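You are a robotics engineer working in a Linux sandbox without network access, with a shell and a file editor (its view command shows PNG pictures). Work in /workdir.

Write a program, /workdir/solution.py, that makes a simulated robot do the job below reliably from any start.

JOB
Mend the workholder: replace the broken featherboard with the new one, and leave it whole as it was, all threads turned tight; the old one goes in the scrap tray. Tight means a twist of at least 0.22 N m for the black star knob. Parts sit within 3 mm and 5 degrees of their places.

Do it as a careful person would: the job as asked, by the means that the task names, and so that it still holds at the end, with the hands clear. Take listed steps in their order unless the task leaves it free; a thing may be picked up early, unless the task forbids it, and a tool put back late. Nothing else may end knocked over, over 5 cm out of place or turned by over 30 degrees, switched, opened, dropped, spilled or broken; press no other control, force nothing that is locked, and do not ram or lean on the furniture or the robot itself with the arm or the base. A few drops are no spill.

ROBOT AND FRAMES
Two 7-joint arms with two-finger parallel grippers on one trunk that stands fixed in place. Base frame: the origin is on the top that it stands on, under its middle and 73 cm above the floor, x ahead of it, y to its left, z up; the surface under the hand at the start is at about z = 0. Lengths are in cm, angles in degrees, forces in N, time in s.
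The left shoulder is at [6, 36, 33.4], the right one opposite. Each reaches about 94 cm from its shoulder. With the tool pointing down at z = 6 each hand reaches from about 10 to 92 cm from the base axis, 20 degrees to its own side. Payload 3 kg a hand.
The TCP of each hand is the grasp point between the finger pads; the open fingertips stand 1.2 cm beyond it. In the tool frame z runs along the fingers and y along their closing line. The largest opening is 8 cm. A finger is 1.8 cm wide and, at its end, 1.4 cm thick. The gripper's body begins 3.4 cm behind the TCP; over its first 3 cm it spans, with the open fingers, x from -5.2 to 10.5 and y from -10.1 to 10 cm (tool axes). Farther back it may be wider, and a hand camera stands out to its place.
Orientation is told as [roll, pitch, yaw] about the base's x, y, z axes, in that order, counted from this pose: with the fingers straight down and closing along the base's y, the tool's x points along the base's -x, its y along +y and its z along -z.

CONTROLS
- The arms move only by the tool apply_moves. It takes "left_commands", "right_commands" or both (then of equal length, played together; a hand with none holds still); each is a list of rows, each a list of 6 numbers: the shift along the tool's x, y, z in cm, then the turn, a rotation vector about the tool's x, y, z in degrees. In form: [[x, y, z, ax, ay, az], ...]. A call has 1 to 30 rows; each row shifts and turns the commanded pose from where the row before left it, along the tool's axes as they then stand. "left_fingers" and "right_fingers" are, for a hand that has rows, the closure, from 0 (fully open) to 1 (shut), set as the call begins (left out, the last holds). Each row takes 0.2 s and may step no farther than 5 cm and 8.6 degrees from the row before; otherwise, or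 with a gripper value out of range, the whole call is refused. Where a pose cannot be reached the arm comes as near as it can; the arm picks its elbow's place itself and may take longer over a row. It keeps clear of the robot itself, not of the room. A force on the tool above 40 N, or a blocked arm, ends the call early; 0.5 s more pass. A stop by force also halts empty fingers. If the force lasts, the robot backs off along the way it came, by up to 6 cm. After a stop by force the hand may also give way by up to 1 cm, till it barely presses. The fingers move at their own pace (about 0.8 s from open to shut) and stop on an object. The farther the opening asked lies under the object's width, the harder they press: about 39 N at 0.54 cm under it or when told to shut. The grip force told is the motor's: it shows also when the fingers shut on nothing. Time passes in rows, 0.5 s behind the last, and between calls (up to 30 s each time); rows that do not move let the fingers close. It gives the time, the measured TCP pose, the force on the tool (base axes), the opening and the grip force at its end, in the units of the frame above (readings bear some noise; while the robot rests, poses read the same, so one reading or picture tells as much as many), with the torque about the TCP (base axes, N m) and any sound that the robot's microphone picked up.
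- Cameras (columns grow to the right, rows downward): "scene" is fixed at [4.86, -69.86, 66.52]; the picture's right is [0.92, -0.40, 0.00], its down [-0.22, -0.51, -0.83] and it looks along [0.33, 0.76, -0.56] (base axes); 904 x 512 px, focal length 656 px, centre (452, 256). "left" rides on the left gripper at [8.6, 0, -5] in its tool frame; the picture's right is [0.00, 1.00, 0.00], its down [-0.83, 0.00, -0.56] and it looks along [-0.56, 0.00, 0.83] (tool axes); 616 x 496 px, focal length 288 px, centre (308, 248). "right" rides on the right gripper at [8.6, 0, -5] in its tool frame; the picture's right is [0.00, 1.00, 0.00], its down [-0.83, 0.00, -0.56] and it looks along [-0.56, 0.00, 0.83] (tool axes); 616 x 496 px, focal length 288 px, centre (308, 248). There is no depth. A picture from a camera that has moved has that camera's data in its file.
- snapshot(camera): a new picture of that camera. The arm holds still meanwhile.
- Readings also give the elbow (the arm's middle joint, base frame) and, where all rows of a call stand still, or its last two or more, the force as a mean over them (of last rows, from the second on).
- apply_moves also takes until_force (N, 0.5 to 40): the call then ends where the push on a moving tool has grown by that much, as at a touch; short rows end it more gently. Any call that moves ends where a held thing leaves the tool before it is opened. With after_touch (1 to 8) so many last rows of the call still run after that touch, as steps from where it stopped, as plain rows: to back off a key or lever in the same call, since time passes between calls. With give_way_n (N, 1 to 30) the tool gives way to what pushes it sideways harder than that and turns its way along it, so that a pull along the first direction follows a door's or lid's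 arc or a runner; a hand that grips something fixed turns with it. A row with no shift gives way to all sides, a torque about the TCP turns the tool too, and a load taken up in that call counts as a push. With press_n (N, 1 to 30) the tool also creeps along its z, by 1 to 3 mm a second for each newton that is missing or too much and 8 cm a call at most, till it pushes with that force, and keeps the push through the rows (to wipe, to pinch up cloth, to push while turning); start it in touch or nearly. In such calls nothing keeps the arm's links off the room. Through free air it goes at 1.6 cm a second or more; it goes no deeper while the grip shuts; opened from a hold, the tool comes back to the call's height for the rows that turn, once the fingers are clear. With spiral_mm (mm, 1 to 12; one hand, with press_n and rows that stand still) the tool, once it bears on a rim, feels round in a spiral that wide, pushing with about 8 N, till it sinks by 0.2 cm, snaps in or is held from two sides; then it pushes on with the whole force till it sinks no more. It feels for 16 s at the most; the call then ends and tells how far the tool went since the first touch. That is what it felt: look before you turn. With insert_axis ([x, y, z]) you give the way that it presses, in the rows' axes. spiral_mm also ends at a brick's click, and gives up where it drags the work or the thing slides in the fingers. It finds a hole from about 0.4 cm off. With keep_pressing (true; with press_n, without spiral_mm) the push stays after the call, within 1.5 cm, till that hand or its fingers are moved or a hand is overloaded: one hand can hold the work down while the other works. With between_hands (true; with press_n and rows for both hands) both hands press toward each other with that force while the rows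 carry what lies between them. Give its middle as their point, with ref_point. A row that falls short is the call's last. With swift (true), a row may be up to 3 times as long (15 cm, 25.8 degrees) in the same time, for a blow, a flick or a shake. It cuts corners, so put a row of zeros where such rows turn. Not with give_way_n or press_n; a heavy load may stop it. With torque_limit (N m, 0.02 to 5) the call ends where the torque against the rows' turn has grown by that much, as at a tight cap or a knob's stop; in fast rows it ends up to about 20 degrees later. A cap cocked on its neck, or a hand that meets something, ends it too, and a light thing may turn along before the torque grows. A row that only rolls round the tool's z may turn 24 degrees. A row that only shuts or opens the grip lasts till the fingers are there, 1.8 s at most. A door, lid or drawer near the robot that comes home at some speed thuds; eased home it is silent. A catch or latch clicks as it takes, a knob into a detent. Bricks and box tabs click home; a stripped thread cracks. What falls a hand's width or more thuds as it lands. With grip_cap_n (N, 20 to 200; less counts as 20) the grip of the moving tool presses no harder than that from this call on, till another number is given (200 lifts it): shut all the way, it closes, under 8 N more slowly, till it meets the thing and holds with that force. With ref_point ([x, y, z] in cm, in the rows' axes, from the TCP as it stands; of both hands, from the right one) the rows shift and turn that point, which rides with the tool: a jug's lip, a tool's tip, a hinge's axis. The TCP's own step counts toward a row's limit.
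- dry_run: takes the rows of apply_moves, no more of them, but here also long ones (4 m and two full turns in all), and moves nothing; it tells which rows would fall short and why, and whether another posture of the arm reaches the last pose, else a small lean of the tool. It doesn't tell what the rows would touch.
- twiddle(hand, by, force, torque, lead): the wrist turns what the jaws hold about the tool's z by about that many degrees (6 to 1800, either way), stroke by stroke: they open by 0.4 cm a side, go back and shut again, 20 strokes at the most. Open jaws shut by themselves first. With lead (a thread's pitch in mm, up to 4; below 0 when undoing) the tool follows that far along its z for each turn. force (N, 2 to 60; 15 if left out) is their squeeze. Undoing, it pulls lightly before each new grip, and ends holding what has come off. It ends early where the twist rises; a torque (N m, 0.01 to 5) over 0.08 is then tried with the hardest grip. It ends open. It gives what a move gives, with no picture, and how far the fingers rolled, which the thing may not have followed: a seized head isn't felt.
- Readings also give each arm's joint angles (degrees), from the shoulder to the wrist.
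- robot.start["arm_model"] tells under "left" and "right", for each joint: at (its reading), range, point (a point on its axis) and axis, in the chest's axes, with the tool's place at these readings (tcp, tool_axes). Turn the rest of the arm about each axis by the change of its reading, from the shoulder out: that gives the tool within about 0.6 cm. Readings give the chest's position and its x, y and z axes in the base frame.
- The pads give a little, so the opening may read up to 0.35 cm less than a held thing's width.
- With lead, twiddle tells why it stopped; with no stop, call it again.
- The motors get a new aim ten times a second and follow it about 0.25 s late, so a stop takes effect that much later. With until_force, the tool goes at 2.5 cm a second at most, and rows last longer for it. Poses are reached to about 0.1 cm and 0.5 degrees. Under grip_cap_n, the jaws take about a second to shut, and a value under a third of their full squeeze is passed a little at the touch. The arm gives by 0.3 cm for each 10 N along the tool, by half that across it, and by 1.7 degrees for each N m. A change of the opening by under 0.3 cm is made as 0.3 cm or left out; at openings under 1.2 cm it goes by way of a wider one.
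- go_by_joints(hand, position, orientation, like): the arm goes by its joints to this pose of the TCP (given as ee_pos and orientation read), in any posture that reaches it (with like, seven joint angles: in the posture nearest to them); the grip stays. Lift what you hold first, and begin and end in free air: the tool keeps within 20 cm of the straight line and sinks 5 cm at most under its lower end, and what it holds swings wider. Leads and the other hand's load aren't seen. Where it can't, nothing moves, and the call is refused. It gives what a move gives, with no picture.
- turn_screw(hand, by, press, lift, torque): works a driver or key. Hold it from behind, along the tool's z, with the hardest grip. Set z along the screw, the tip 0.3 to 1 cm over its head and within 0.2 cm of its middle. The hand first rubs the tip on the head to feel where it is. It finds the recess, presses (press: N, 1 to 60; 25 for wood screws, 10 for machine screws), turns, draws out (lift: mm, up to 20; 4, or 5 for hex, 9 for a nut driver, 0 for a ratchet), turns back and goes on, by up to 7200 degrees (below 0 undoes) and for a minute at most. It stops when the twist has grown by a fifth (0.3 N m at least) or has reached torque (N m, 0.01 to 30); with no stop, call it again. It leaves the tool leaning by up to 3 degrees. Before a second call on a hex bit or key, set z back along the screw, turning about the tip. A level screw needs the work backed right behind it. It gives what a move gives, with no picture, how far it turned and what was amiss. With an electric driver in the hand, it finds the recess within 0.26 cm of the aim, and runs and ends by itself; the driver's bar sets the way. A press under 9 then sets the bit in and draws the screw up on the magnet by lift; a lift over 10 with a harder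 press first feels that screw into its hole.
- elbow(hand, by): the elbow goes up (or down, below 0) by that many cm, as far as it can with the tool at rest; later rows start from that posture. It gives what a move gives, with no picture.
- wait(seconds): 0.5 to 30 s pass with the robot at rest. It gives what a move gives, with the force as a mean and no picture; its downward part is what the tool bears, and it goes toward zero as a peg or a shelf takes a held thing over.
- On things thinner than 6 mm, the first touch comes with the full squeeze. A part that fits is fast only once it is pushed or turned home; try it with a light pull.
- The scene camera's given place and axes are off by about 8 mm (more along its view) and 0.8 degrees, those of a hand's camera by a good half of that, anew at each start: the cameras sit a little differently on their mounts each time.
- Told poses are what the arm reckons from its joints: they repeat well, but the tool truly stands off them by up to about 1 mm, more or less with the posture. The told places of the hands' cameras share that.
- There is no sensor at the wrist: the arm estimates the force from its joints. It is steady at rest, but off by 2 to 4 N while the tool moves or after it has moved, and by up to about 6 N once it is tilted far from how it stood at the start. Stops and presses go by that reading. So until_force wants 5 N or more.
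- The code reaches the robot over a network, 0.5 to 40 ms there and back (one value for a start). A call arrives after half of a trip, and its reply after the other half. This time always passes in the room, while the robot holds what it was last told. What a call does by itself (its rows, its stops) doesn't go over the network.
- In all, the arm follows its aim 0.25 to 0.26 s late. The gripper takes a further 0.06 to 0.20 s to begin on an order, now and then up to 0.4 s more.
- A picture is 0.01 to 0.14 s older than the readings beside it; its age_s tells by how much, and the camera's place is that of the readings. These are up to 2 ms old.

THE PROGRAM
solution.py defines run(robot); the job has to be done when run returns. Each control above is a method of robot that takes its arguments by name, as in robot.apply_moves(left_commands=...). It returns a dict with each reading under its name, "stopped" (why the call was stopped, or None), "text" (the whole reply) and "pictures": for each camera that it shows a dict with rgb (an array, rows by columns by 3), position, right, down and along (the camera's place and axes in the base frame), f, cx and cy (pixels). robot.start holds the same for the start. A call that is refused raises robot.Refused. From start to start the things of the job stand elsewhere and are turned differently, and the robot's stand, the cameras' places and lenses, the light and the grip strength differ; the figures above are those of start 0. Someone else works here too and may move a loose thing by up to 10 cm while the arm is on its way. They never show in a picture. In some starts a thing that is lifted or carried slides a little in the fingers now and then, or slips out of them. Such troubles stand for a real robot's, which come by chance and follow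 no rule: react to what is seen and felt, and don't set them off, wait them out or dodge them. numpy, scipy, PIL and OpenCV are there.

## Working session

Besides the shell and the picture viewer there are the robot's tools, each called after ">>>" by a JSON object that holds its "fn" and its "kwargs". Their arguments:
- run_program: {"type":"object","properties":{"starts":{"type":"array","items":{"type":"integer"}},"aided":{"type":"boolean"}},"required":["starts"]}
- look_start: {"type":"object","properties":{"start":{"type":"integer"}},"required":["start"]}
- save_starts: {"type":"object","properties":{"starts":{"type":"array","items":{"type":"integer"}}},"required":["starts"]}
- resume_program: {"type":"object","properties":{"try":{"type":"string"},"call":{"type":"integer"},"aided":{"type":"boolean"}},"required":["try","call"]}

Start 0 reads:
clock: 0.0
left_ee_pos: [54.42, 27.15, 34.36]
left_orientation: [0.0, 0.0, 0.0]
left_wrist_force: [0.0, 0.0, 0.0]
left_moment: [0.0, 0.0, 0.0]
left_grip_width: 8.0
left_gripper_force: 0.0
left_joint angles: [6.0, -9.9, 4.2, 128.1, 0.8, 61.8, 9.7]
left_elbow: [8.61, 35.11, 65.9]
right_ee_pos: [64.26, -24.99, 33.98]
right_orientation: [0.0, 0.0, 0.1]
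right_wrist_force: [0.0, 0.0, 0.0]
right_moment: [0.0, 0.0, 0.0]
right_grip_width: 8.0
right_gripper_force: 0.1
right_joint angles: [6.1, 7.4, 4.8, 107.9, -0.7, 64.7, 11.1]
right_elbow: [18.13, -33.98, 63.72]
chest position: [-0.01, 0.0, 33.42]
chest axes: [[1.0, 0.0, 0.0], [0.0, 1.0, 0.0], [0.0, 0.0, 1.0]]
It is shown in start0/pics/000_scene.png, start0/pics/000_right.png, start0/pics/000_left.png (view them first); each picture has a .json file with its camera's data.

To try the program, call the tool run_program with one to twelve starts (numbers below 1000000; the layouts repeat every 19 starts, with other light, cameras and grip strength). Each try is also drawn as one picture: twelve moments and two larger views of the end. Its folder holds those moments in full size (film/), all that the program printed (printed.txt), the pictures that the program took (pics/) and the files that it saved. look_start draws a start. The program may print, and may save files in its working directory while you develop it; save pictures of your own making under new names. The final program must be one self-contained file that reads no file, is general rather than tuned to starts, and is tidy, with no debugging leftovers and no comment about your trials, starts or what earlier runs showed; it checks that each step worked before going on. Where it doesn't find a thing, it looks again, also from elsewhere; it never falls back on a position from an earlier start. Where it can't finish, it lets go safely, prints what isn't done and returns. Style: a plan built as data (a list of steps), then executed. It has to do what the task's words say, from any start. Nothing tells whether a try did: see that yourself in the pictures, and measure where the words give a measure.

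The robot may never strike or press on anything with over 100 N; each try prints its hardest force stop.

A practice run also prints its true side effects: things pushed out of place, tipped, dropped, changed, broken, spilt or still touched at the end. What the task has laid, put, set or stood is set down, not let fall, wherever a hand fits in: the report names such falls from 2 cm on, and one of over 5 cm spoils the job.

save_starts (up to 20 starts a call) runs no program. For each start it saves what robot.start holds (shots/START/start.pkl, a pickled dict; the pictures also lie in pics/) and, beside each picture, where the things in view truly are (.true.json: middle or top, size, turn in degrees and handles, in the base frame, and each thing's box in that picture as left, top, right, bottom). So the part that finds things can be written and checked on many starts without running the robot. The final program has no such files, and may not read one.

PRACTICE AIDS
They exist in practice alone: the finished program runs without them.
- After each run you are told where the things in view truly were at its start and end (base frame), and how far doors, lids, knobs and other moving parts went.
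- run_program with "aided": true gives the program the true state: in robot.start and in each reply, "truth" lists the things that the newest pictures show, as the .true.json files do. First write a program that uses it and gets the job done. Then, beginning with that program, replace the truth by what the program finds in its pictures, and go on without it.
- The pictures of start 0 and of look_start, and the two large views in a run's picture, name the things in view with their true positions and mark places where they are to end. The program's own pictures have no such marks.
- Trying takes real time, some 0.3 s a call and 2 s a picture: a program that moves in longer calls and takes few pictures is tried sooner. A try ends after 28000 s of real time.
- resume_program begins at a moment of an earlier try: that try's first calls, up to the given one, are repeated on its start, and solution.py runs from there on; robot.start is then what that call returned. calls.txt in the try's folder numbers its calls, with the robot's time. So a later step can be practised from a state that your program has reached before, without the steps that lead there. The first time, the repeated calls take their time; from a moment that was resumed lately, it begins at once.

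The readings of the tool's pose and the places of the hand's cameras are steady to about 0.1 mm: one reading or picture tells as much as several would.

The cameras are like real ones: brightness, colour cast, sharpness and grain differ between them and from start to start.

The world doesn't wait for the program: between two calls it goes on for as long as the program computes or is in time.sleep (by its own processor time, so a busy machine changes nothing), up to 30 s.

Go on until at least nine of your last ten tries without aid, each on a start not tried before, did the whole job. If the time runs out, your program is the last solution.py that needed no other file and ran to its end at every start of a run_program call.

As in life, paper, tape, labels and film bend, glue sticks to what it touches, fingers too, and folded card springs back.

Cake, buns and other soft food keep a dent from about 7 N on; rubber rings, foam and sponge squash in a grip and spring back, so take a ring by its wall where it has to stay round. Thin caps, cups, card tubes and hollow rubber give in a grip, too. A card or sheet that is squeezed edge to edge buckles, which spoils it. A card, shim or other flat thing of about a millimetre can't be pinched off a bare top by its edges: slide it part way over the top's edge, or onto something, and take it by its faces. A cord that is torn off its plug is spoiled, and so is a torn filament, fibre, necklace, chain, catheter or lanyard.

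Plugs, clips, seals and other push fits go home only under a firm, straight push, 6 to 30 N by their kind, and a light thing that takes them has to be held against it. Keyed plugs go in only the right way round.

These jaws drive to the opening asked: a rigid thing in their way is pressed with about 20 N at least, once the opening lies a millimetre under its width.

```bash
cd /workdir; ls -laR . | head -50; cat start0/pics/*.json; nproc; free -g; python3 -V
```

```text
.:
total 16
drwxr-xr-x  4 agent agent 4096 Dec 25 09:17 .
drwxr-xr-x 22 root  root  4096 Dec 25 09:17 ..
drwxr-xr-x  2 agent agent 4096 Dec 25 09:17 pics
drwxr-xr-x  3 agent agent 4096 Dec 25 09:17 start0

./pics:
total 8
drwxr-xr-x 2 agent agent 4096 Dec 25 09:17 .
drwxr-xr-x 4 agent agent 4096 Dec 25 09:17 ..

./start0:
total 12
drwxr-xr-x 3 agent agent 4096 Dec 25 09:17 .
drwxr-xr-x 4 agent agent 4096 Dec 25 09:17 ..
drwxr-xr-x 2 agent agent 4096 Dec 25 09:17 pics

./start0/pics:
total 1328
drwxr-xr-x 2 agent agent   4096 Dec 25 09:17 .
drwxr-xr-x 3 agent agent   4096 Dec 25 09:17 ..
-rw-r--r-- 1 agent agent    193 Jan  1  1970 000_left.json
-rw-r--r-- 1 agent agent 402241 Jan  1  1970 000_left.png
-rw-r--r-- 1 agent agent    193 Jan  1  1970 000_right.json
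-rw-r--r-- 1 agent agent 317533 Jan  1  1970 000_right.png
-rw-r--r-- 1 agent agent    194 Jan  1  1970 000_scene.json
-rw-r--r-- 1 agent agent 612332 Jan  1  1970 000_scene.png
{"position": [45.71, 27.16, 39.44], "right": [-0.0013, 1.0, -0.0005], "down": [0.8284, 0.0014, 0.5602], "along": [0.5602, 0.0003, -0.8284], "f": 287.5, "cx": 308.0, "cy": 248.0, "age_s": 0.043}{"position": [55.76, -24.94, 39.08], "right": [-0.0021, 1.0, -0.0008], "down": [0.8286, 0.0022, 0.5599], "along": [0.5599, 0.0005, -0.8286], "f": 287.5, "cx": 308.0, "cy": 248.0, "age_s": 0.03}{"position": [4.86, -69.86, 66.52], "right": [0.9184, -0.3956, 0.0], "down": [-0.2209, -0.513, -0.8295], "along": [0.3281, 0.7618, -0.5585], "f": 656.5, "cx": 452.0, "cy": 256.0, "age_s": 0.089}2
               total        used        free      shared  buff/cache   available
Mem:               3           0           3           0           0           3
Swap:              0           0           0
Python 3.13.15
```

View /workdir/start0/pics/000_scene.png

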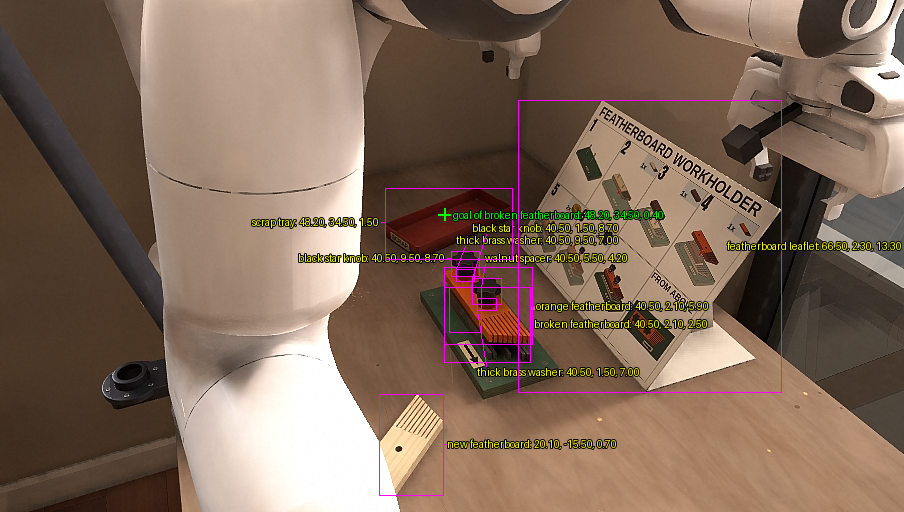

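View /workdir/start0/pics/000_right.png

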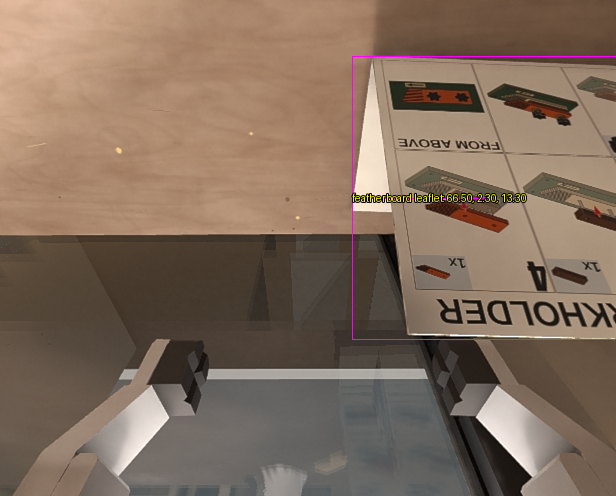

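View /workdir/start0/pics/000_left.png

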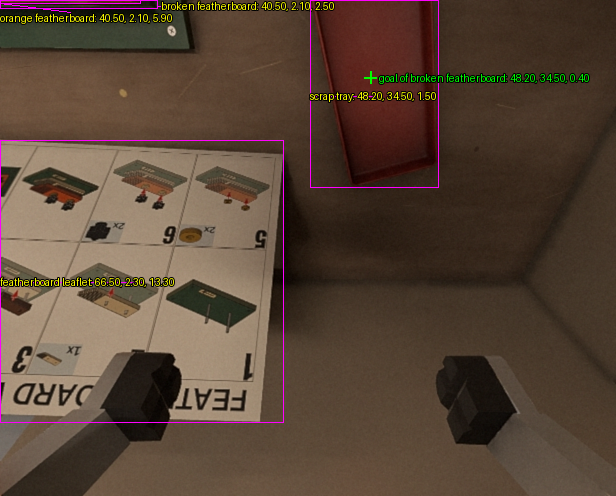

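>>> {"fn": "save_starts", "kwargs": {"starts": [0,1,2,3,4,5,6,7,8,9,10,11,12,13,14,15,16,17,18]}}

```text
shots/0: start.pkl, pics/000_scene.true.json, pics/000_right.true.json, pics/000_left.true.json
shots/1: start.pkl, pics/000_scene.true.json, pics/000_right.true.json, pics/000_left.true.json
shots/2: start.pkl, pics/000_scene.true.json, pics/000_right.true.json, pics/000_left.true.json
shots/3: start.pkl, pics/000_scene.true.json, pics/000_right.true.json, pics/000_left.true.json
shots/4: start.pkl, pics/000_scene.true.json, pics/000_right.true.json, pics/000_left.true.json
shots/5: start.pkl, pics/000_scene.true.json, pics/000_right.true.json, pics/000_left.true.json
shots/6: start.pkl, pics/000_scene.true.json, pics/000_right.true.json, pics/000_left.true.json
shots/7: start.pkl, pics/000_scene.true.json, pics/000_right.true.json, pics/000_left.true.json
shots/8: start.pkl, pics/000_scene.true.json, pics/000_right.true.json, pics/000_left.true.json
shots/9: start.pkl, pics/000_scene.true.json, pics/000_right.true.json, pics/000_left.true.json
shots/10: start.pkl, pics/000_scene.true.json, pics/000_right.true.json, pics/000_left.true.json
shots/11: start.pkl, pics/000_scene.true.json, pics/000_right.true.json, pics/000_left.true.json
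shots/12: start.pkl, pics/000_scene.true.json, pics/000_right.true.json, pics/000_left.true.json
shots/13: start.pkl, pics/000_scene.true.json, pics/000_right.true.json, pics/000_left.true.json
shots/14: start.pkl, pics/000_scene.true.json, pics/000_right.true.json, pics/000_left.true.json
shots/15: start.pkl, pics/000_scene.true.json, pics/000_right.true.json, pics/000_left.true.json
shots/16: start.pkl, pics/000_scene.true.json, pics/000_right.true.json, pics/000_left.true.json
shots/17: start.pkl, pics/000_scene.true.json, pics/000_right.true.json, pics/000_left.true.json
shots/18: start.pkl, pics/000_scene.true.json, pics/000_right.true.json, pics/000_left.true.json
```

```bash
cd /workdir; ls shots/0 shots/0/pics; cat shots/0/pics/*.true.json; python3 -c "
import pickle,pprint
s=pickle.load(open('shots/0/start.pkl','rb'))
for k,v in s.items():
    if k=='pictures':
        for c,p in v.items(): print(c,{a:(b.shape if hasattr(b,'shape') and b.ndim>1 else b) for a,b in p.items()})
    else: print(k, v)
"
```

```text
shots/0:
pics
start.pkl

shots/0/pics:
000_left.json
000_left.png
000_left.true.json
000_right.json
000_right.png
000_right.true.json
000_scene.json
000_scene.png
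000_scene.true.json
{"time_s": 0.0, "things": [{"name": "new featherboard", "centre": [20.1, -15.5, 0.7], "size": [19.8, 5.4, 1.4], "yaw": 40.0, "tilt": 0, "foot_top_z": [0.0, 1.4]}, {"name": "walnut spacer", "centre": [40.5, 5.5, 4.2], "size": [12.0, 4.0, 2.0], "yaw": -90.0, "tilt": 0, "foot_top_z": [3.2, 5.2]}, {"name": "orange featherboard", "centre": [40.5, 2.1, 5.9], "size": [19.8, 5.4, 1.4], "yaw": -90.0, "tilt": 0, "foot_top_z": [5.2, 6.6], "box": [0, 0, 140, 3]}, {"name": "thick brass washer", "centre": [40.5, 9.5, 7.0], "size": [2.8, 2.8, 0.8], "yaw": -90.0, "tilt": 0, "foot_top_z": [6.6, 7.4]}, {"name": "thick brass washer", "centre": [40.5, 1.5, 7.0], "size": [2.8, 2.8, 0.8], "yaw": -90.0, "tilt": 0, "foot_top_z": [6.6, 7.4]}, {"name": "black star knob", "centre": [40.5, 9.5, 8.7], "size": [4.3, 3.8, 2.7], "yaw": -90.0, "tilt": 0, "foot_top_z": [7.4, 10.1]}, {"name": "black star knob", "centre": [40.5, 1.5, 8.7], "size": [4.3, 3.8, 2.7], "yaw": -90.0, "tilt": 0, "foot_top_z": [7.4, 10.1]}, {"name": "broken featherboard", "centre": [40.5, 2.1, 2.5], "size": [19.8, 5.4, 1.4], "yaw": -90.0, "tilt": 0, "foot_top_z": [1.8, 3.2], "box": [0, 0, 157, 8]}, {"name": "feather scrap", "top": [48.2, 34.5, 0.4], "size": [10.4, 23.4], "yaw": -74.0}, {"name": "scrap tray", "centre": [48.2, 34.5, 1.5], "size": [11.0, 24.0, 3.0], "yaw": -74.0, "tilt": 0, "foot_top_z": [0.0, 3.0], "box": [310, 0, 438, 187]}, {"name": "featherboard leaflet", "centre": [66.5, 2.3, 13.3], "size": [42.0, 19.3, 26.5], "yaw": -92.0, "tilt": 0, "foot_top_z": [0.0, 26.5], "box": [0, 140, 283, 422]}]}{"time_s": 0.0, "things": [{"name": "new featherboard", "centre": [20.1, -15.5, 0.7], "size": [19.8, 5.4, 1.4], "yaw": 40.0, "tilt": 0, "foot_top_z": [0.0, 1.4]}, {"name": "walnut spacer", "centre": [40.5, 5.5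, 4.2], "size": [12.0, 4.0, 2.0], "yaw": -90.0, "tilt": 0, "foot_top_z": [3.2, 5.2]}, {"name": "orange featherboard", "centre": [40.5, 2.1, 5.9], "size": [19.8, 5.4, 1.4], "yaw": -90.0, "tilt": 0, "foot_top_z": [5.2, 6.6]}, {"name": "thick brass washer", "centre": [40.5, 9.5, 7.0], "size": [2.8, 2.8, 0.8], "yaw": -90.0, "tilt": 0, "foot_top_z": [6.6, 7.4]}, {"name": "thick brass washer", "centre": [40.5, 1.5, 7.0], "size": [2.8, 2.8, 0.8], "yaw": -90.0, "tilt": 0, "foot_top_z": [6.6, 7.4]}, {"name": "black star knob", "centre": [40.5, 9.5, 8.7], "size": [4.3, 3.8, 2.7], "yaw": -90.0, "tilt": 0, "foot_top_z": [7.4, 10.1]}, {"name": "black star knob", "centre": [40.5, 1.5, 8.7], "size": [4.3, 3.8, 2.7], "yaw": -90.0, "tilt": 0, "foot_top_z": [7.4, 10.1]}, {"name": "broken featherboard", "centre": [40.5, 2.1, 2.5], "size": [19.8, 5.4, 1.4], "yaw": -90.0, "tilt": 0, "foot_top_z": [1.8, 3.2]}, {"name": "feather scrap", "top": [48.2, 34.5, 0.4], "size": [10.4, 23.4], "yaw": -74.0}, {"name": "scrap tray", "centre": [48.2, 34.5, 1.5], "size": [11.0, 24.0, 3.0], "yaw": -74.0, "tilt": 0, "foot_top_z": [0.0, 3.0]}, {"name": "featherboard leaflet", "centre": [66.5, 2.3, 13.3], "size": [42.0, 19.3, 26.5], "yaw": -92.0, "tilt": 0, "foot_top_z": [0.0, 26.5], "box": [352, 56, 616, 339]}]}{"time_s": 0.0, "things": [{"name": "new featherboard", "centre": [20.1, -15.5, 0.7], "size": [19.8, 5.4, 1.4], "yaw": 40.0, "tilt": 0, "foot_top_z": [0.0, 1.4], "box": [379, 394, 443, 495]}, {"name": "walnut spacer", "centre": [40.5, 5.5, 4.2], "size": [12.0, 4.0, 2.0], "yaw": -90.0, "tilt": 0, "foot_top_z": [3.2, 5.2], "box": [449, 287, 481, 332]}, {"name": "orange featherboard", "centre": [40.5, 2.1, 5.9], "size": [19.8, 5.4, 1.4], "yaw": -90.0, "tilt": 0, "foot_top_z": [5.2, 6.6], "box": [444, 267,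 532, 344]}, {"name": "thick brass washer", "centre": [40.5, 9.5, 7.0], "size": [2.8, 2.8, 0.8], "yaw": -90.0, "tilt": 0, "foot_top_z": [6.6, 7.4], "box": [456, 269, 474, 281]}, {"name": "thick brass washer", "centre": [40.5, 1.5, 7.0], "size": [2.8, 2.8, 0.8], "yaw": -90.0, "tilt": 0, "foot_top_z": [6.6, 7.4], "box": [477, 298, 496, 310]}, {"name": "black star knob", "centre": [40.5, 9.5, 8.7], "size": [4.3, 3.8, 2.7], "yaw": -90.0, "tilt": 0, "foot_top_z": [7.4, 10.1], "box": [451, 251, 479, 276]}, {"name": "black star knob", "centre": [40.5, 1.5, 8.7], "size": [4.3, 3.8, 2.7], "yaw": -90.0, "tilt": 0, "foot_top_z": [7.4, 10.1], "box": [472, 278, 501, 304]}, {"name": "broken featherboard", "centre": [40.5, 2.1, 2.5], "size": [19.8, 5.4, 1.4], "yaw": -90.0, "tilt": 0, "foot_top_z": [1.8, 3.2], "box": [444, 287, 530, 362]}, {"name": "feather scrap", "top": [48.2, 34.5, 0.4], "size": [10.4, 23.4], "yaw": -74.0}, {"name": "scrap tray", "centre": [48.2, 34.5, 1.5], "size": [11.0, 24.0, 3.0], "yaw": -74.0, "tilt": 0, "foot_top_z": [0.0, 3.0], "box": [385, 188, 512, 259]}, {"name": "featherboard leaflet", "centre": [66.5, 2.3, 13.3], "size": [42.0, 19.3, 26.5], "yaw": -92.0, "tilt": 0, "foot_top_z": [0.0, 26.5], "box": [518, 100, 781, 392]}]}stopped None
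text clock: 0.0
left_ee_pos: [54.42, 27.15, 34.36]
left_orientation: [0.0, 0.0, 0.0]
left_wrist_force: [0.0, 0.0, 0.0]
left_moment: [0.0, 0.0, 0.0]
left_grip_width: 8.0
left_gripper_force: 0.0
left_joint angles: [6.0, -9.9, 4.2, 128.1, 0.8, 61.8, 9.7]
left_elbow: [8.61, 35.11, 65.9]
right_ee_pos: [64.26, -24.99, 33.98]
right_orientation: [0.0, 0.0, 0.1]
right_wrist_force: [0.0, 0.0, 0.0]
right_moment: [0.0, 0.0, 0.0]
right_grip_width: 8.0
right_gripper_force: 0.1
right_joint angles: [6.1, 7.4, 4.8, 107.9, -0.7, 64.7, 11.1]
right_elbow: [18.13, -33.98, 63.72]
chest position: [-0.01, 0.0, 33.42]
chest axes: [[1.0, 0.0, 0.0], [0.0, 1.0, 0.0], [0.0, 0.0, 1.0]]
clock 0.0
left_ee_pos [54.42, 27.15, 34.36]
left_orientation [0.0, 0.0, 0.0]
left_wrist_force [0.0, 0.0, 0.0]
left_moment [0.0, 0.0, 0.0]
left_grip_width 8.0
left_gripper_force 0.0
left_joint angles [6.0, -9.9, 4.2, 128.1, 0.8, 61.8, 9.7]
left_elbow [8.61, 35.11, 65.9]
right_ee_pos [64.26, -24.99, 33.98]
right_orientation [0.0, 0.0, 0.1]
right_wrist_force [0.0, 0.0, 0.0]
right_moment [0.0, 0.0, 0.0]
right_grip_width 8.0
right_gripper_force 0.1
right_joint angles [6.1, 7.4, 4.8, 107.9, -0.7, 64.7, 11.1]
right_elbow [18.13, -33.98, 63.72]
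chest position [-0.01, 0.0, 33.42]
chest axes [[1.0, 0.0, 0.0], [0.0, 1.0, 0.0], [0.0, 0.0, 1.0]]
scene {'position': array([  4.86, -69.86,  66.52]), 'right': array([ 0.9184, -0.3956,  0.    ]), 'down': array([-0.2209, -0.513 , -0.8295]), 'along': array([ 0.3281,  0.7618, -0.5585]), 'f': 656.5, 'cx': 452.0, 'cy': 256.0, 'age_s': 0.089, 'rgb': (512, 904, 3)}
right {'position': array([ 55.76, -24.94,  39.08]), 'right': array([-2.1e-03,  1.0e+00, -8.0e-04]), 'down': array([0.8286, 0.0022, 0.5599]), 'along': array([ 5.599e-01,  5.000e-04, -8.286e-01]), 'f': 287.5, 'cx': 308.0, 'cy': 248.0, 'age_s': 0.03, 'rgb': (496, 616, 3)}
left {'position': array([45.71, 27.16, 39.44]), 'right': array([-1.3e-03,  1.0e+00, -5.0e-04]), 'down': array([0.8284, 0.0014, 0.5602]), 'along': array([ 5.602e-01,  3.000e-04, -8.284e-01]), 'f': 287.5, 'cx': 308.0, 'cy': 248.0, 'age_s': 0.043, 'rgb': (496, 616, 3)}
arm_model {'left': {'at': [6.01, -9.92, 4.15, 128.09, 0.82, 61.83, 9.72], 'range': [[-164.0, 164.0], [-99.0, 99.0], [-164.0, 164.0], [6.0, 174.0], [-164.0, 164.0], [-33.0, 179.0], [-209.0, 119.0]], 'point': [[6.0, 36.0, 0.0], [6.0, 36.0, 0.0], [0.59, 36.57, 31.13], [8.59, 35.13, 32.55], [45.77, 28.64, 21.68], [45.77, 28.64, 21.68], [54.44, 27.16, 10.97]], 'axis': [[0.0, 0.0, -1.0], [0.1047, 0.9945, 0.0], [0.1713, -0.018, -0.9851], [0.1753, 0.9844, 0.0125], [-0.8687, 0.1487, 0.4724], [0.1687, 0.9857, -0.0001], [0.0004, 0.0, 1.0]], 'slides': [False, False, False, False, False, False, False], 'tcp': [54.43, 27.16, 0.97], 'tool_axes': [[-1.0, -0.0002, 0.0004], [-0.0002, 1.0, 0.0], [-0.0004, 0.0, -1.0]]}, 'right': {'at': [6.14, 7.44, 4.79, 107.94, -0.67, 64.69, 11.12], 'range': [[-164.0, 164.0], [-99.0, 99.0], [-164.0, 164.0], [6.0, 174.0], [-164.0, 164.0], [-33.0, 179.0], [-209.0, 119.0]], 'point':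 [[6.0, -36.0, 0.0], [6.0, -36.0, 0.0], [10.07, -35.56, 31.34], [18.1, -34.01, 30.27], [55.63, -26.69, 21.29], [55.63, -26.69, 21.29], [64.25, -24.98, 10.59]], 'axis': [[0.0, 0.0, 1.0], [-0.1069, 0.9943, 0.0], [0.1287, 0.0138, 0.9916], [-0.1889, 0.9819, 0.0108], [0.8866, 0.1753, -0.4281], [-0.1938, 0.981, 0.0003], [-0.0007, 0.0002, -1.0]], 'slides': [False, False, False, False, False, False, False], 'tcp': [64.25, -24.98, 0.59], 'tool_axes': [[-1.0, -0.001, 0.0007], [-0.001, 1.0, 0.0002], [-0.0007, 0.0002, -1.0]]}}
```

```bash
cd /workdir; python3 -c "
import pickle,json
for i in range(19):
    s=pickle.load(open(f'shots/{i}/start.pkl','rb'))
    t=json.load(open(f'shots/{i}/pics/000_scene.true.json'))['things']
    print(i, s['left_ee_pos'], s['right_ee_pos'], s['left_orientation'], s['right_orientation'],s['pictures']['scene']['position'], s['pictures']['scene']['f'], s['pictures']['left']['f'],s['pictures']['right']['f'], s['chest position'])
    for o in t:
        if 'centre' in o: print('    ',o['name'],o['centre'],o['size'],o['yaw'], 'box' in o)
" > layouts.txt; grep -v washer layouts.txt | head -70
python3 -c "
from PIL import Image
ims=[Image.open(f'/workdir/shots/{i}/pics/000_scene.png').resize((603,341)) for i in range(19)]
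for k in range(2):
    W=Image.new('RGB',(603*3,341*3))
    for j,im in enumerate(ims[1+k*9:1+k*9+9]): W.paste(im,((j%3)*603,(j//3)*341))
    W.save(f'/workdir/m{k}.png')
"
```

```text
0 [54.42, 27.15, 34.36] [64.26, -24.99, 33.98] [0.0, 0.0, 0.0] [0.0, 0.0, 0.1] [  4.86 -69.86  66.52] 656.5 287.5 287.5 [-0.01, 0.0, 33.42]
     new featherboard [20.1, -15.5, 0.7] [19.8, 5.4, 1.4] 40.0 True
     walnut spacer [40.5, 5.5, 4.2] [12.0, 4.0, 2.0] -90.0 True
     orange featherboard [40.5, 2.1, 5.9] [19.8, 5.4, 1.4] -90.0 True
     black star knob [40.5, 9.5, 8.7] [4.3, 3.8, 2.7] -90.0 True
     black star knob [40.5, 1.5, 8.7] [4.3, 3.8, 2.7] -90.0 True
     broken featherboard [40.5, 2.1, 2.5] [19.8, 5.4, 1.4] -90.0 True
     scrap tray [48.2, 34.5, 1.5] [11.0, 24.0, 3.0] -74.0 True
     featherboard leaflet [66.5, 2.3, 13.3] [42.0, 19.3, 26.5] -92.0 True
1 [56.83, 18.99, 32.42] [52.28, -26.72, 33.14] [0.0, 0.0, 0.0] [0.0, 0.0, 0.0] [  -6.25 -104.9    81.99] 703.4 287.5 287.5 [0.01, 0.01, 33.39]
     new featherboard [31.0, -30.3, 0.7] [19.8, 5.4, 1.4] -103.0 True
     walnut spacer [35.5, 0.5, 4.2] [12.0, 4.0, 2.0] -90.0 True
     orange featherboard [35.5, -2.9, 5.9] [19.8, 5.4, 1.4] -90.0 True
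     black star knob [35.5, 4.5, 8.7] [4.3, 3.8, 2.7] -90.0 True
     black star knob [35.5, -3.5, 8.7] [4.3, 3.8, 2.7] -90.0 True
     broken featherboard [35.5, -2.9, 2.5] [19.8, 5.4, 1.4] -90.0 True
     featherboard leaflet [55.6, -3.5, 13.3] [42.0, 19.3, 26.5] -82.0 True
     scrap tray [25.2, 18.2, 1.5] [11.0, 24.0, 3.0] -75.0 True
2 [43.81, 50.9, 36.76] [53.11, 5.18, 31.67] [0.0, 0.0, 0.0] [0.0, 0.0, 0.0] [-16.01 -30.71  65.4 ] 607.7 287.5 287.5 [0.0, -0.01, 33.39]
     new featherboard [29.2, -1.4, 0.7] [19.8, 5.4, 1.4] 121.0 True
     walnut spacer [35.5, 25.5, 4.2] [12.0, 4.0, 2.0] -90.0 True
     orange featherboard [35.5, 22.1, 5.9] [19.8, 5.4, 1.4] -90.0 True
     black star knob [35.5, 29.5, 8.7] [4.3, 3.8, 2.7] -90.0 True
     black star knob [35.5, 21.5, 8.7] [4.3, 3.8, 2.7] -90.0 True
     broken featherboard [35.5, 22.1, 2.5] [19.8, 5.4, 1.4] -90.0 True
     featherboard leaflet [57.9, 18.5, 13.3] [42.0, 19.3, 26.5] -102.0 True
     scrap tray [36.4, 50.4, 1.5] [11.0, 24.0, 3.0] -90.0 True
3 [64.47, 15.1, 35.92] [56.77, -32.88, 35.88] [0.0, 0.0, 0.0] [0.0, 0.0, -0.1] [  4.58 -67.22  80.98] 697.9 287.5 287.5 [-0.0, 0.01, 33.41]
     new featherboard [41.0, -37.4, 0.7] [19.8, 5.4, 1.4] -111.0 True
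     walnut spacer [40.5, -4.5, 4.2] [12.0, 4.0, 2.0] -90.0 True
     orange featherboard [40.5, -7.9, 5.9] [19.8, 5.4, 1.4] -90.0 True
     black star knob [40.5, -0.5, 8.7] [4.3, 3.8, 2.7] -90.0 True
     black star knob [40.5, -8.5, 8.7] [4.3, 3.8, 2.7] -90.0 True
     broken featherboard [40.5, -7.9, 2.5] [19.8, 5.4, 1.4] -90.0 True
     featherboard leaflet [64.6, 4.1, 13.3] [42.0, 19.3, 26.5] -93.0 True
4 [53.56, 38.94, 35.2] [47.9, -7.48, 33.95] [0.1, 0.0, -0.1] [0.0, 0.1, 0.1] [-39.99   6.54  65.87] 625.8 287.5 287.5 [-0.0, 0.01, 33.39]
     new featherboard [11.6, 14.8, 0.7] [19.8, 5.4, 1.4] 51.0 True
     walnut spacer [25.5, 3.5, 4.2] [12.0, 4.0, 2.0] -135.0 True
     orange featherboard [23.0, 1.1, 5.9] [19.8, 5.4, 1.4] -135.0 True
     black star knob [28.3, 6.4, 8.7] [4.3, 3.8, 2.7] -135.0 True
     black star knob [22.6, 0.7, 8.7] [4.3, 3.8, 2.7] -135.0 True
     broken featherboard [23.0, 1.1, 2.5] [19.8, 5.4, 1.4] -135.0 True
     featherboard leaflet [44.9, -12.9, 13.3] [42.0, 19.3, 26.5] -135.0 True
     scrap tray [42.4, 27.6, 1.5] [11.0, 24.0, 3.0] -165.0 True
5 [45.01, 49.19, 36.92] [48.55, 0.16, 33.78] [0.0, 0.0, 0.0] [0.0, 0.0, 0.0] [  6.13 -58.86  66.12] 683.9 287.5 287.5 [-0.01, -0.01, 33.41]
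     new featherboard [41.5, -14.9, 0.7] [19.8, 5.4, 1.4] -60.0 True
     walnut spacer [40.5, 20.5, 4.2] [12.0, 4.0, 2.0] -90.0 True
     orange featherboard [40.5, 17.1, 5.9] [19.8, 5.4, 1.4] -90.0 True
     black star knob [40.5, 24.5, 8.7] [4.3, 3.8, 2.7] -90.0 True
     black star knob [40.5, 16.5, 8.7] [4.3, 3.8, 2.7] -90.0 True
     broken featherboard [40.5, 17.1, 2.5] [19.8, 5.4, 1.4] -90.0 True
     scrap tray [35.3, 40.2, 1.5] [11.0, 24.0, 3.0] -68.0 True
     featherboard leaflet [64.0, 26.2, 13.3] [42.0, 19.3, 26.5] -90.0 True
6 [50.68, 35.56, 38.05] [53.93, -14.72, 28.64] [0.0, 0.0, 0.0] [0.0, 0.0, 0.1] [ 15.4    8.09 100.72] 703.4 287.5 287.5 [0.01, -0.0, 33.39]
     new featherboard [38.8, -21.7, 0.7] [19.8, 5.4, 1.4] -75.0 True
     walnut spacer [40.5, 10.5, 4.2] [12.0, 4.0, 2.0] -90.0 False
     orange featherboard [40.5, 7.1, 5.9] [19.8, 5.4, 1.4] -90.0 True
     black star knob [40.5, 14.5, 8.7] [4.3, 3.8, 2.7] -90.0 True
     black star knob [40.5, 6.5, 8.7] [4.3, 3.8, 2.7] -90.0 True
     broken featherboard [40.5, 7.1, 2.5] [19.8, 5.4, 1.4] -90.0 True
     featherboard leaflet [63.6, 1.5, 13.3] [42.0, 19.3, 26.5] -94.0 True
     scrap tray [53.1, 32.4, 1.5] [11.0, 24.0, 3.0] -95.0 True
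7 [45.29, 49.63, 33.26] [57.65, 1.09, 38.47] [0.0, 0.0, 0.0] [-0.1, -0.1, 0.0] [-19.91 -59.43  93.96] 703.4 287.5 287.5 [-0.0, -0.0, 33.4]
     new featherboard [20.7, 11.5, 0.7] [19.8, 5.4, 1.4] 50.0 True
     walnut spacer [35.5, 40.5, 4.2] [12.0, 4.0, 2.0] -90.0 True
     orange featherboard [35.5, 37.1, 5.9] [19.8, 5.4, 1.4] -90.0 True
     black star knob [35.5, 44.5, 8.7] [4.3, 3.8, 2.7] -90.0 True
     black star knob [35.5, 36.5, 8.7] [4.3, 3.8, 2.7] -90.0 True
     broken featherboard [35.5, 37.1, 2.5] [19.8, 5.4, 1.4] -90.0 True
     featherboard leaflet [59.2, 44.4, 13.3] [42.0, 19.3, 26.5] -91.0 True
```

View /workdir/m0.png

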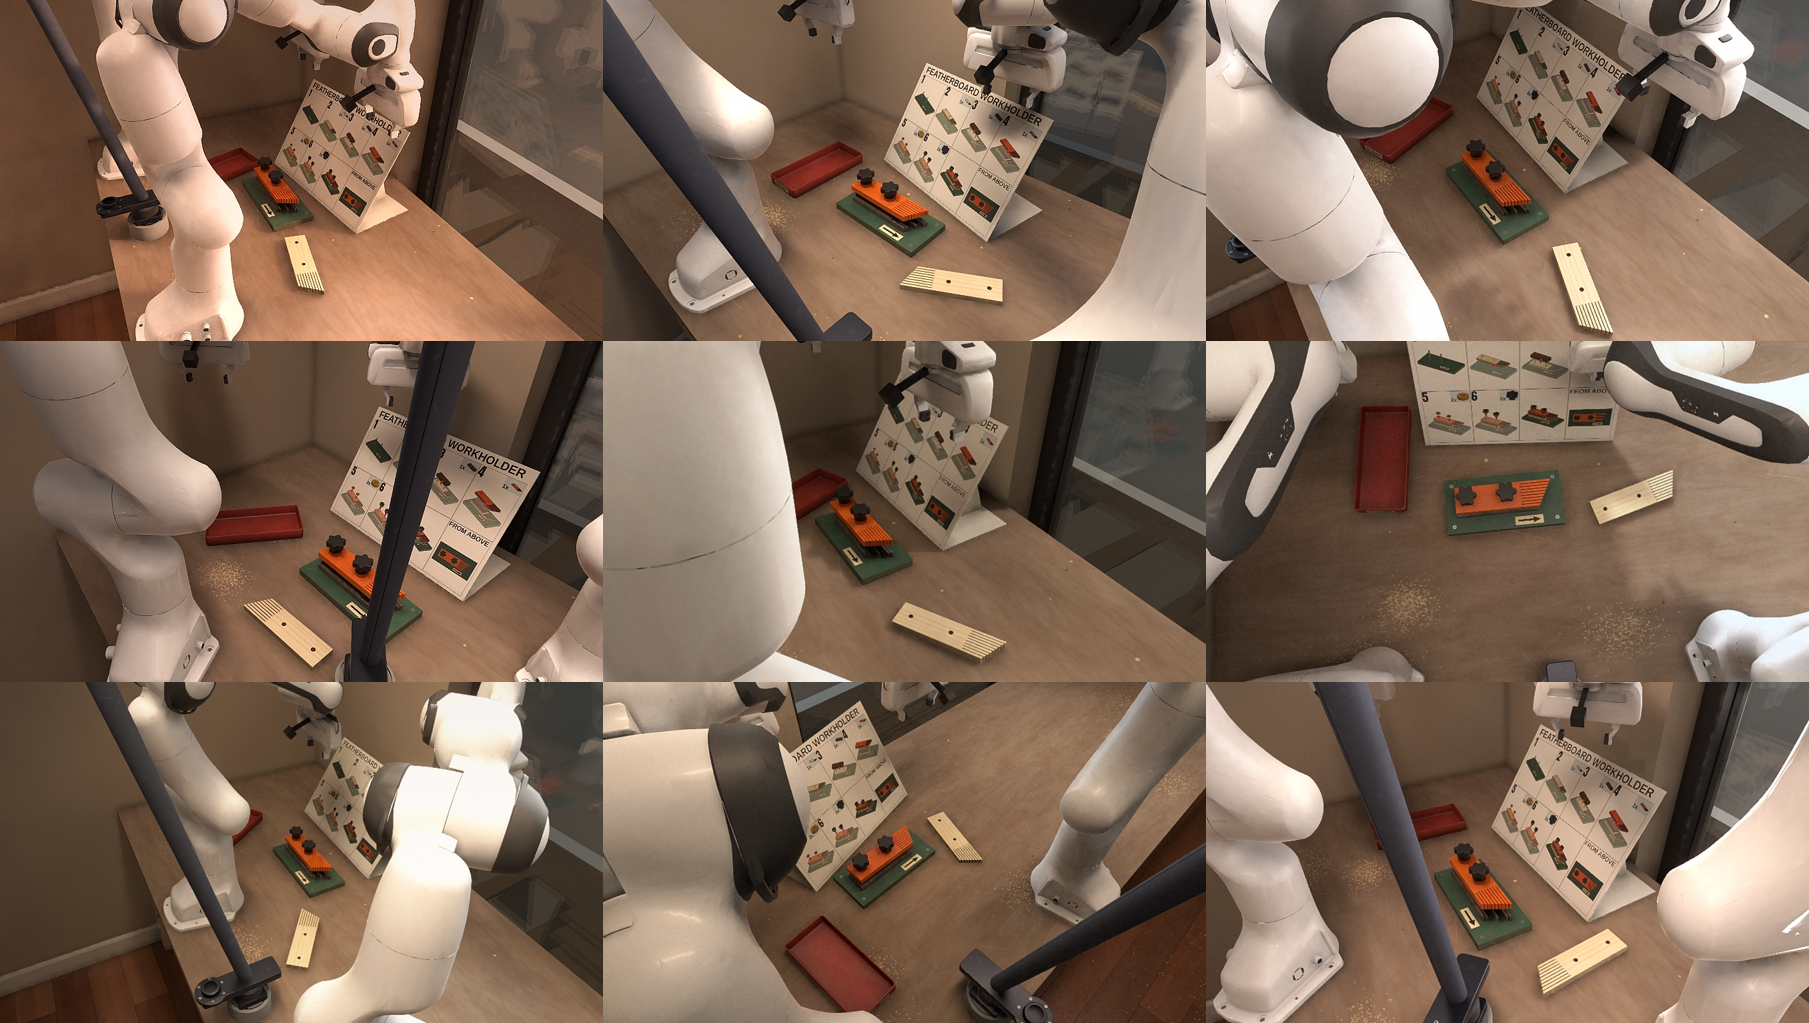

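View /workdir/m1.png

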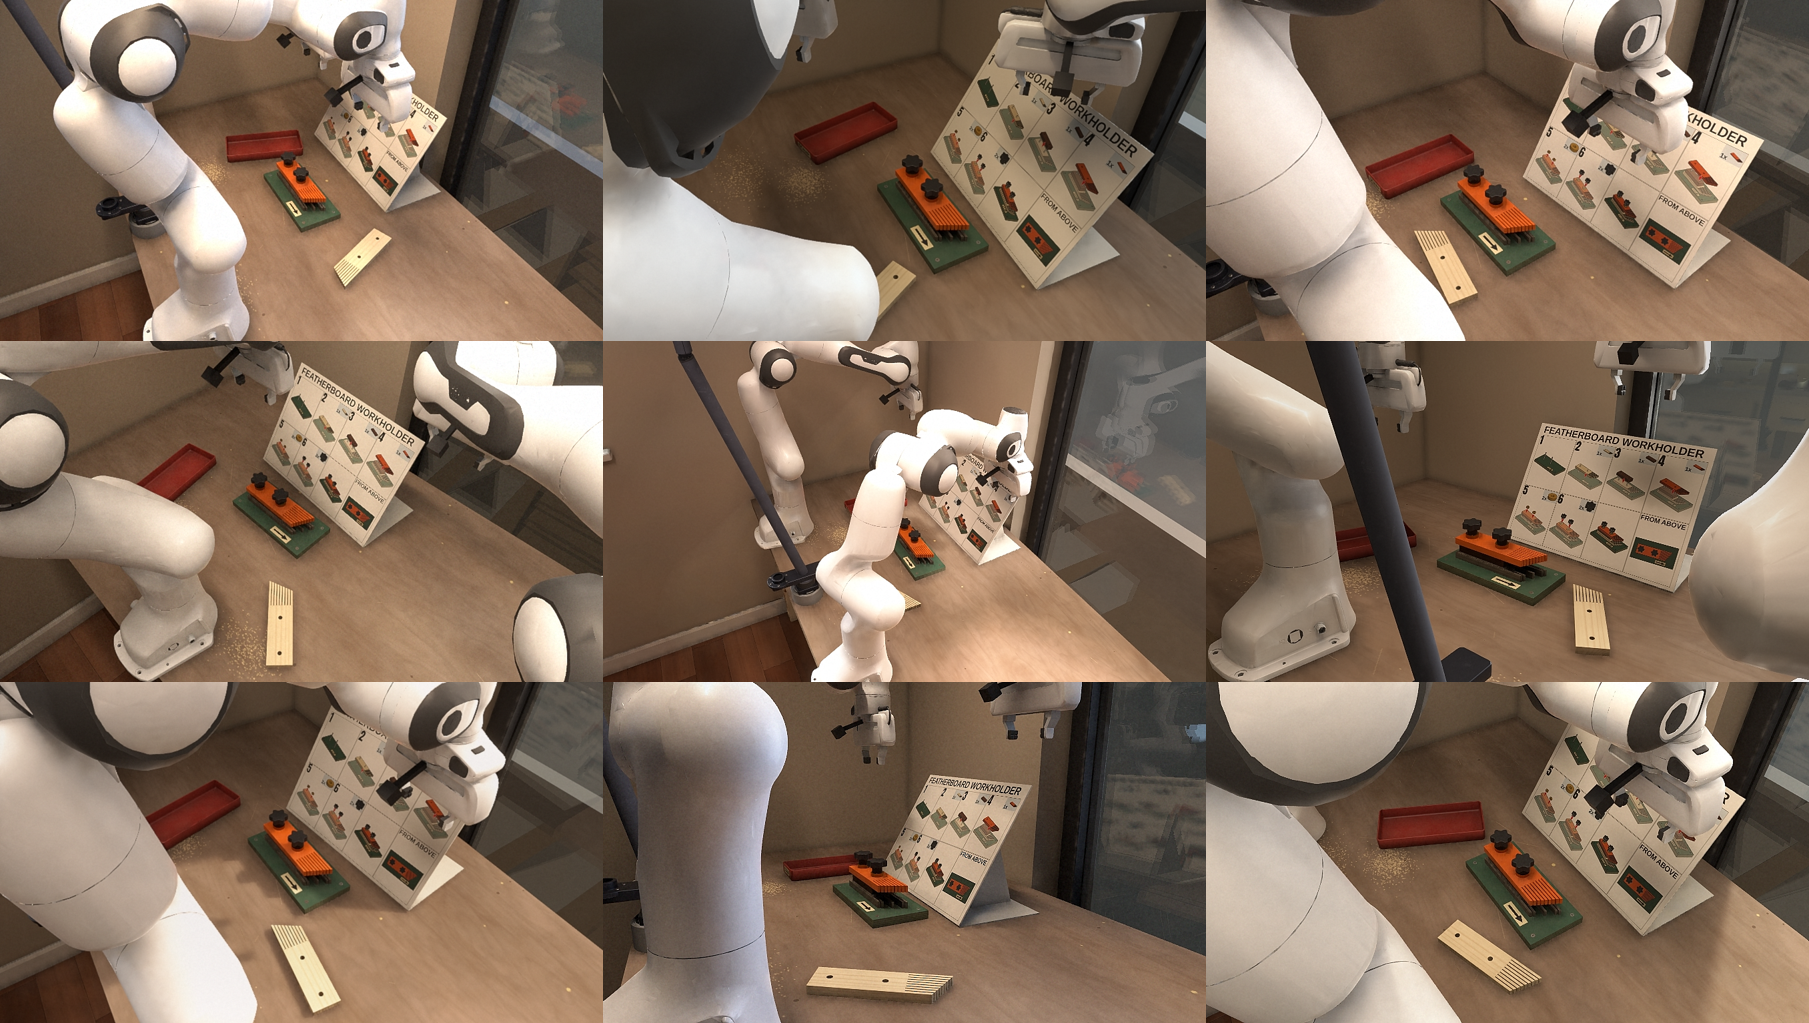

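```bash
cd /workdir; python3 -c "
import pickle,json
for i in range(19):
    s=pickle.load(open(f'shots/{i}/start.pkl','rb'))
    T={}
    for c in ['scene','left','right']:
        for o in json.load(open(f'shots/{i}/pics/000_{c}.true.json'))['things']:
            if 'centre' in o: T.setdefault(o['name'],o)
    f=lambda n: (T[n]['centre'][:2],T[n]['yaw']) if n in T else None
    print(i,'L',s['left_ee_pos'],'R',s['right_ee_pos'],'sp',f('walnut spacer'),'new',f('new featherboard'),'tray',f('scrap tray'),'leaf',f('featherboard leaflet'), set(T)-{'walnut spacer','new featherboard','scrap tray','featherboard leaflet','orange featherboard','black star knob','broken featherboard','thick brass washer'})
"; python3 -c "import matplotlib; print(matplotlib.__version__)"; pip list 2>/dev/null
```

```text
0 L [54.42, 27.15, 34.36] R [64.26, -24.99, 33.98] sp ([40.5, 5.5], -90.0) new ([20.1, -15.5], 40.0) tray ([48.2, 34.5], -74.0) leaf ([66.5, 2.3], -92.0) set()
1 L [56.83, 18.99, 32.42] R [52.28, -26.72, 33.14] sp ([35.5, 0.5], -90.0) new ([31.0, -30.3], -103.0) tray ([25.2, 18.2], -75.0) leaf ([55.6, -3.5], -82.0) set()
2 L [43.81, 50.9, 36.76] R [53.11, 5.18, 31.67] sp ([35.5, 25.5], -90.0) new ([29.2, -1.4], 121.0) tray ([36.4, 50.4], -90.0) leaf ([57.9, 18.5], -102.0) set()
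3 L [64.47, 15.1, 35.92] R [56.77, -32.88, 35.88] sp ([40.5, -4.5], -90.0) new ([41.0, -37.4], -111.0) tray None leaf ([64.6, 4.1], -93.0) set()
4 L [53.56, 38.94, 35.2] R [47.9, -7.48, 33.95] sp ([25.5, 3.5], -135.0) new ([11.6, 14.8], 51.0) tray ([42.4, 27.6], -165.0) leaf ([44.9, -12.9], -135.0) set()
5 L [45.01, 49.19, 36.92] R [48.55, 0.16, 33.78] sp ([40.5, 20.5], -90.0) new ([41.5, -14.9], -60.0) tray ([35.3, 40.2], -68.0) leaf ([64.0, 26.2], -90.0) set()
6 L [50.68, 35.56, 38.05] R [53.93, -14.72, 28.64] sp ([40.5, 10.5], -90.0) new ([38.8, -21.7], -75.0) tray ([53.1, 32.4], -95.0) leaf ([63.6, 1.5], -94.0) set()
7 L [45.29, 49.63, 33.26] R [57.65, 1.09, 38.47] sp ([35.5, 40.5], -90.0) new ([20.7, 11.5], 50.0) tray ([21.7, 65.9], -56.0) leaf ([59.2, 44.4], -91.0) set()
8 L [59.8, 11.99, 33.16] R [54.13, -32.24, 29.88] sp ([40.5, -4.5], -90.0) new ([34.2, -27.4], 164.0) tray None leaf ([60.6, -8.4], -77.0) set()
9 L [50.34, 44.54, 32.62] R [47.78, -8.6, 33.19] sp ([32.5, 10.6], -135.0) new ([19.6, -15.2], 140.0) tray ([52.6, 34.3], -138.0) leaf ([51.9, -6.4], -133.0) set()
10 L [53.85, 9.48, 32.94] R [47.4, -27.67, 36.95] sp ([40.5, -4.5], -90.0) new ([43.5, -35.0], -158.0) tray ([40.4, 17.8], -108.0) leaf ([68.1, -3.4], -90.0) set()
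11 L [42.79, 51.98, 38.57] R [54.89, 10.95, 31.7] sp ([53.7, 31.8], -135.0) new ([27.7, 33.6], 159.0) tray None leaf ([62.4, 13.4], -138.0) set()
12 L [64.52, 14.96, 34.03] R [50.47, -27.43, 28.08] sp ([40.5, -4.5], -90.0) new ([26.6, -11.0], 81.0) tray ([37.1, 18.2], -88.0) leaf ([65.7, -19.2], -87.0) set()
13 L [39.64, 46.63, 38.61] R [56.0, 9.0, 35.66] sp ([40.5, 45.5], -90.0) new ([20.2, 20.1], 46.0) tray None leaf ([60.0, 40.4], -95.0) set()
14 L [56.07, 38.48, 37.77] R [66.51, -11.3, 28.17] sp ([40.5, 5.5], -90.0) new ([24.4, -13.5], -65.0) tray ([40.0, 35.0], -91.0) leaf ([66.6, 7.5], -88.0) set()
15 L [32.99, 45.54, 29.89] R [56.22, 1.31, 38.26] sp ([40.5, 25.5], -90.0) new ([37.3, -0.7], 31.0) tray ([30.1, 55.0], -114.0) leaf ([65.1, 11.3], -90.0) set()
16 L [63.53, 14.21, 37.52] R [52.17, -29.42, 28.37] sp ([40.5, -4.5], -90.0) new ([28.1, -30.0], 81.0) tray None leaf ([60.7, -9.8], -84.0) set()
17 L [49.94, 25.64, 30.7] R [63.77, -16.55, 36.27] sp ([40.5, 5.5], -90.0) new ([27.3, -31.2], -34.0) tray ([39.5, 32.1], -90.0) leaf ([59.7, 3.3], -92.0) set()
18 L [55.46, 14.03, 34.17] R [49.89, -25.4, 28.98] sp ([40.5, -4.5], -90.0) new ([26.8, -18.3], -71.0) tray ([33.6, 19.5], -114.0) leaf ([63.7, -8.2], -91.0) set()Traceback (most recent call last):
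  File "<string>", line 1, in <module>
    import matplotlib; print(matplotlib.__version__)
    ^^^^^^^^^^^^^^^^^
ModuleNotFoundError: No module named 'matplotlib'
```

```bash
mkdir -p /workdir/dev; cd /workdir; cat > dev/base.py <<'EOF'
import numpy as np, pickle, time, os
from scipy.spatial.transform import Rotation as Rot
R0 = np.diag([-1.0, 1.0, -1.0])
def rpy2R(o): return Rot.from_euler('xyz', o, degrees=True).as_matrix() @ R0
def down(yaw, tilt=0.0):
    return Rot.from_euler('z', yaw, degrees=True).as_matrix() @ Rot.from_euler('y', tilt, degrees=True).as_matrix() @ R0
class Dev:
    def __init__(s, robot):
        s.r = robot; s.last = robot.start; s.n = 0; s.log=[]
    def pose(s, h):
        return np.array(s.last[h+'_ee_pos'], float), rpy2R(s.last[h+'_orientation'])
    def show(s, h, tag=''):
        l = s.last
        print(tag, 't', l['clock'], l[h+'_ee_pos'], l[h+'_orientation'], 'F', l[h+'_wrist_force'], 'M', l[h+'_moment'], 'w', l[h+'_grip_width'], 'g', l[h+'_gripper_force'], 'q', l[h+'_joint angles'], 'stop', l['stopped'], flush=True)
    def rows(s, h, p, R, step=3.0, turn=7.0):
        p0, Ra = s.pose(h)
        rv = Rot.from_matrix(Ra.T @ R).as_rotvec(degrees=True)
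        d = np.array(p, float) - p0
        n = max(1, int(np.ceil(max(np.linalg.norm(d)/step, np.linalg.norm(rv)/turn))))
        out = []
        for i in range(n):
            Ri = Ra @ Rot.from_rotvec(rv*i/n, degrees=True).as_matrix()
            out.append([float(v) for v in np.r_[Ri.T @ d / n, rv / n]])
        return out
    def go(s, h, p, R=None, step=3.0, turn=7.0, fingers=None, **kw):
        if R is None: R = s.pose(h)[1]
        rows = s.rows(h, p, R, step, turn)
        for i in range(0, len(rows), 30):
            a = {h+'_commands': rows[i:i+30]}
            if fingers is not None: a[h+'_fingers'] = fingers
            s.last = s.r.apply_moves(**a, **kw)
            if s.last['stopped']: break
        s.show(h, 'go %s' % np.round(p, 2))
        return s.last
    def grip(s, h, w, **kw):
        s.last = s.r.apply_moves(**{h+'_commands': [[0]*6], h+'_fingers': 1-w/8}, **kw)
        s.show(h, 'grip %.2f' % w)
    def snap(s, h, tag=''):
        r = s.r.snapshot(camera=h)
        pic = dict(r['pictures'][h])
        d = {k: v for k, v in s.last.items() if k != 'pictures'}
        d.update({k: v for k, v in r.items() if k != 'pictures'})
        pickle.dump({'pic': pic, 'read': d, 'hand': h, 'tag': tag}, open('s%03d_%s.pkl' % (s.n, tag), 'wb')); s.n += 1
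        return pic
EOF
cat > dev/e1.py <<'EOF'
def run(robot):
    d = Dev(robot)
    print(os.getcwd(), [a for a in dir(robot) if not a.startswith('__')])
    print(robot.start.keys())
    h='left'
    t=time.time()
    r = d.go(h, [38, 20, 34], down(0)); print(time.time()-t); print(r['text']); print(r.keys(), type(r['pictures']), list(r['pictures']))
    t=time.time()
    r = robot.snapshot(camera='left'); print(time.time()-t); print(r['text'], r.keys())
    d.go(h, [36, 5, 32], down(0)); d.snap(h,'a')
    d.go(h, [45, 5, 26], down(0,-20)); d.snap(h,'leaf')
    d.go(h, [40, 5, 17], down(0)); d.snap(h,'b')
    d.go(h, [40.5, 5, 15], down(-90)); d.snap(h,'c')
    d.go(h, [40.5, -3, 15], down(-90)); d.snap(h,'d')
    d.go(h, [40.5, 5, 17], down(0))
    d.go(h, [36.5, 3, 11], down(0,-20)); d.snap(h,'e')
    d.go(h, [36, 5, 20], down(0))
    d.go(h, [20.1, -15.5, 15], down(-50)); d.snap(h,'new')
    d.go(h, [20.1, -15.5, 6], down(-50)); d.snap(h,'new2')
    d.go(h, [30.1, 0, 30], down(0))
    for h in ['left','right']:
      for sg in (1,-1):
        r = robot.dry_run(**{h+'_commands': [[0,0,0,0,0,sg*10]]*30})
        print(h, sg, r.keys(), r['text'])
EOF
cat dev/base.py dev/e1.py > solution.py
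```

```text
(no output)
```

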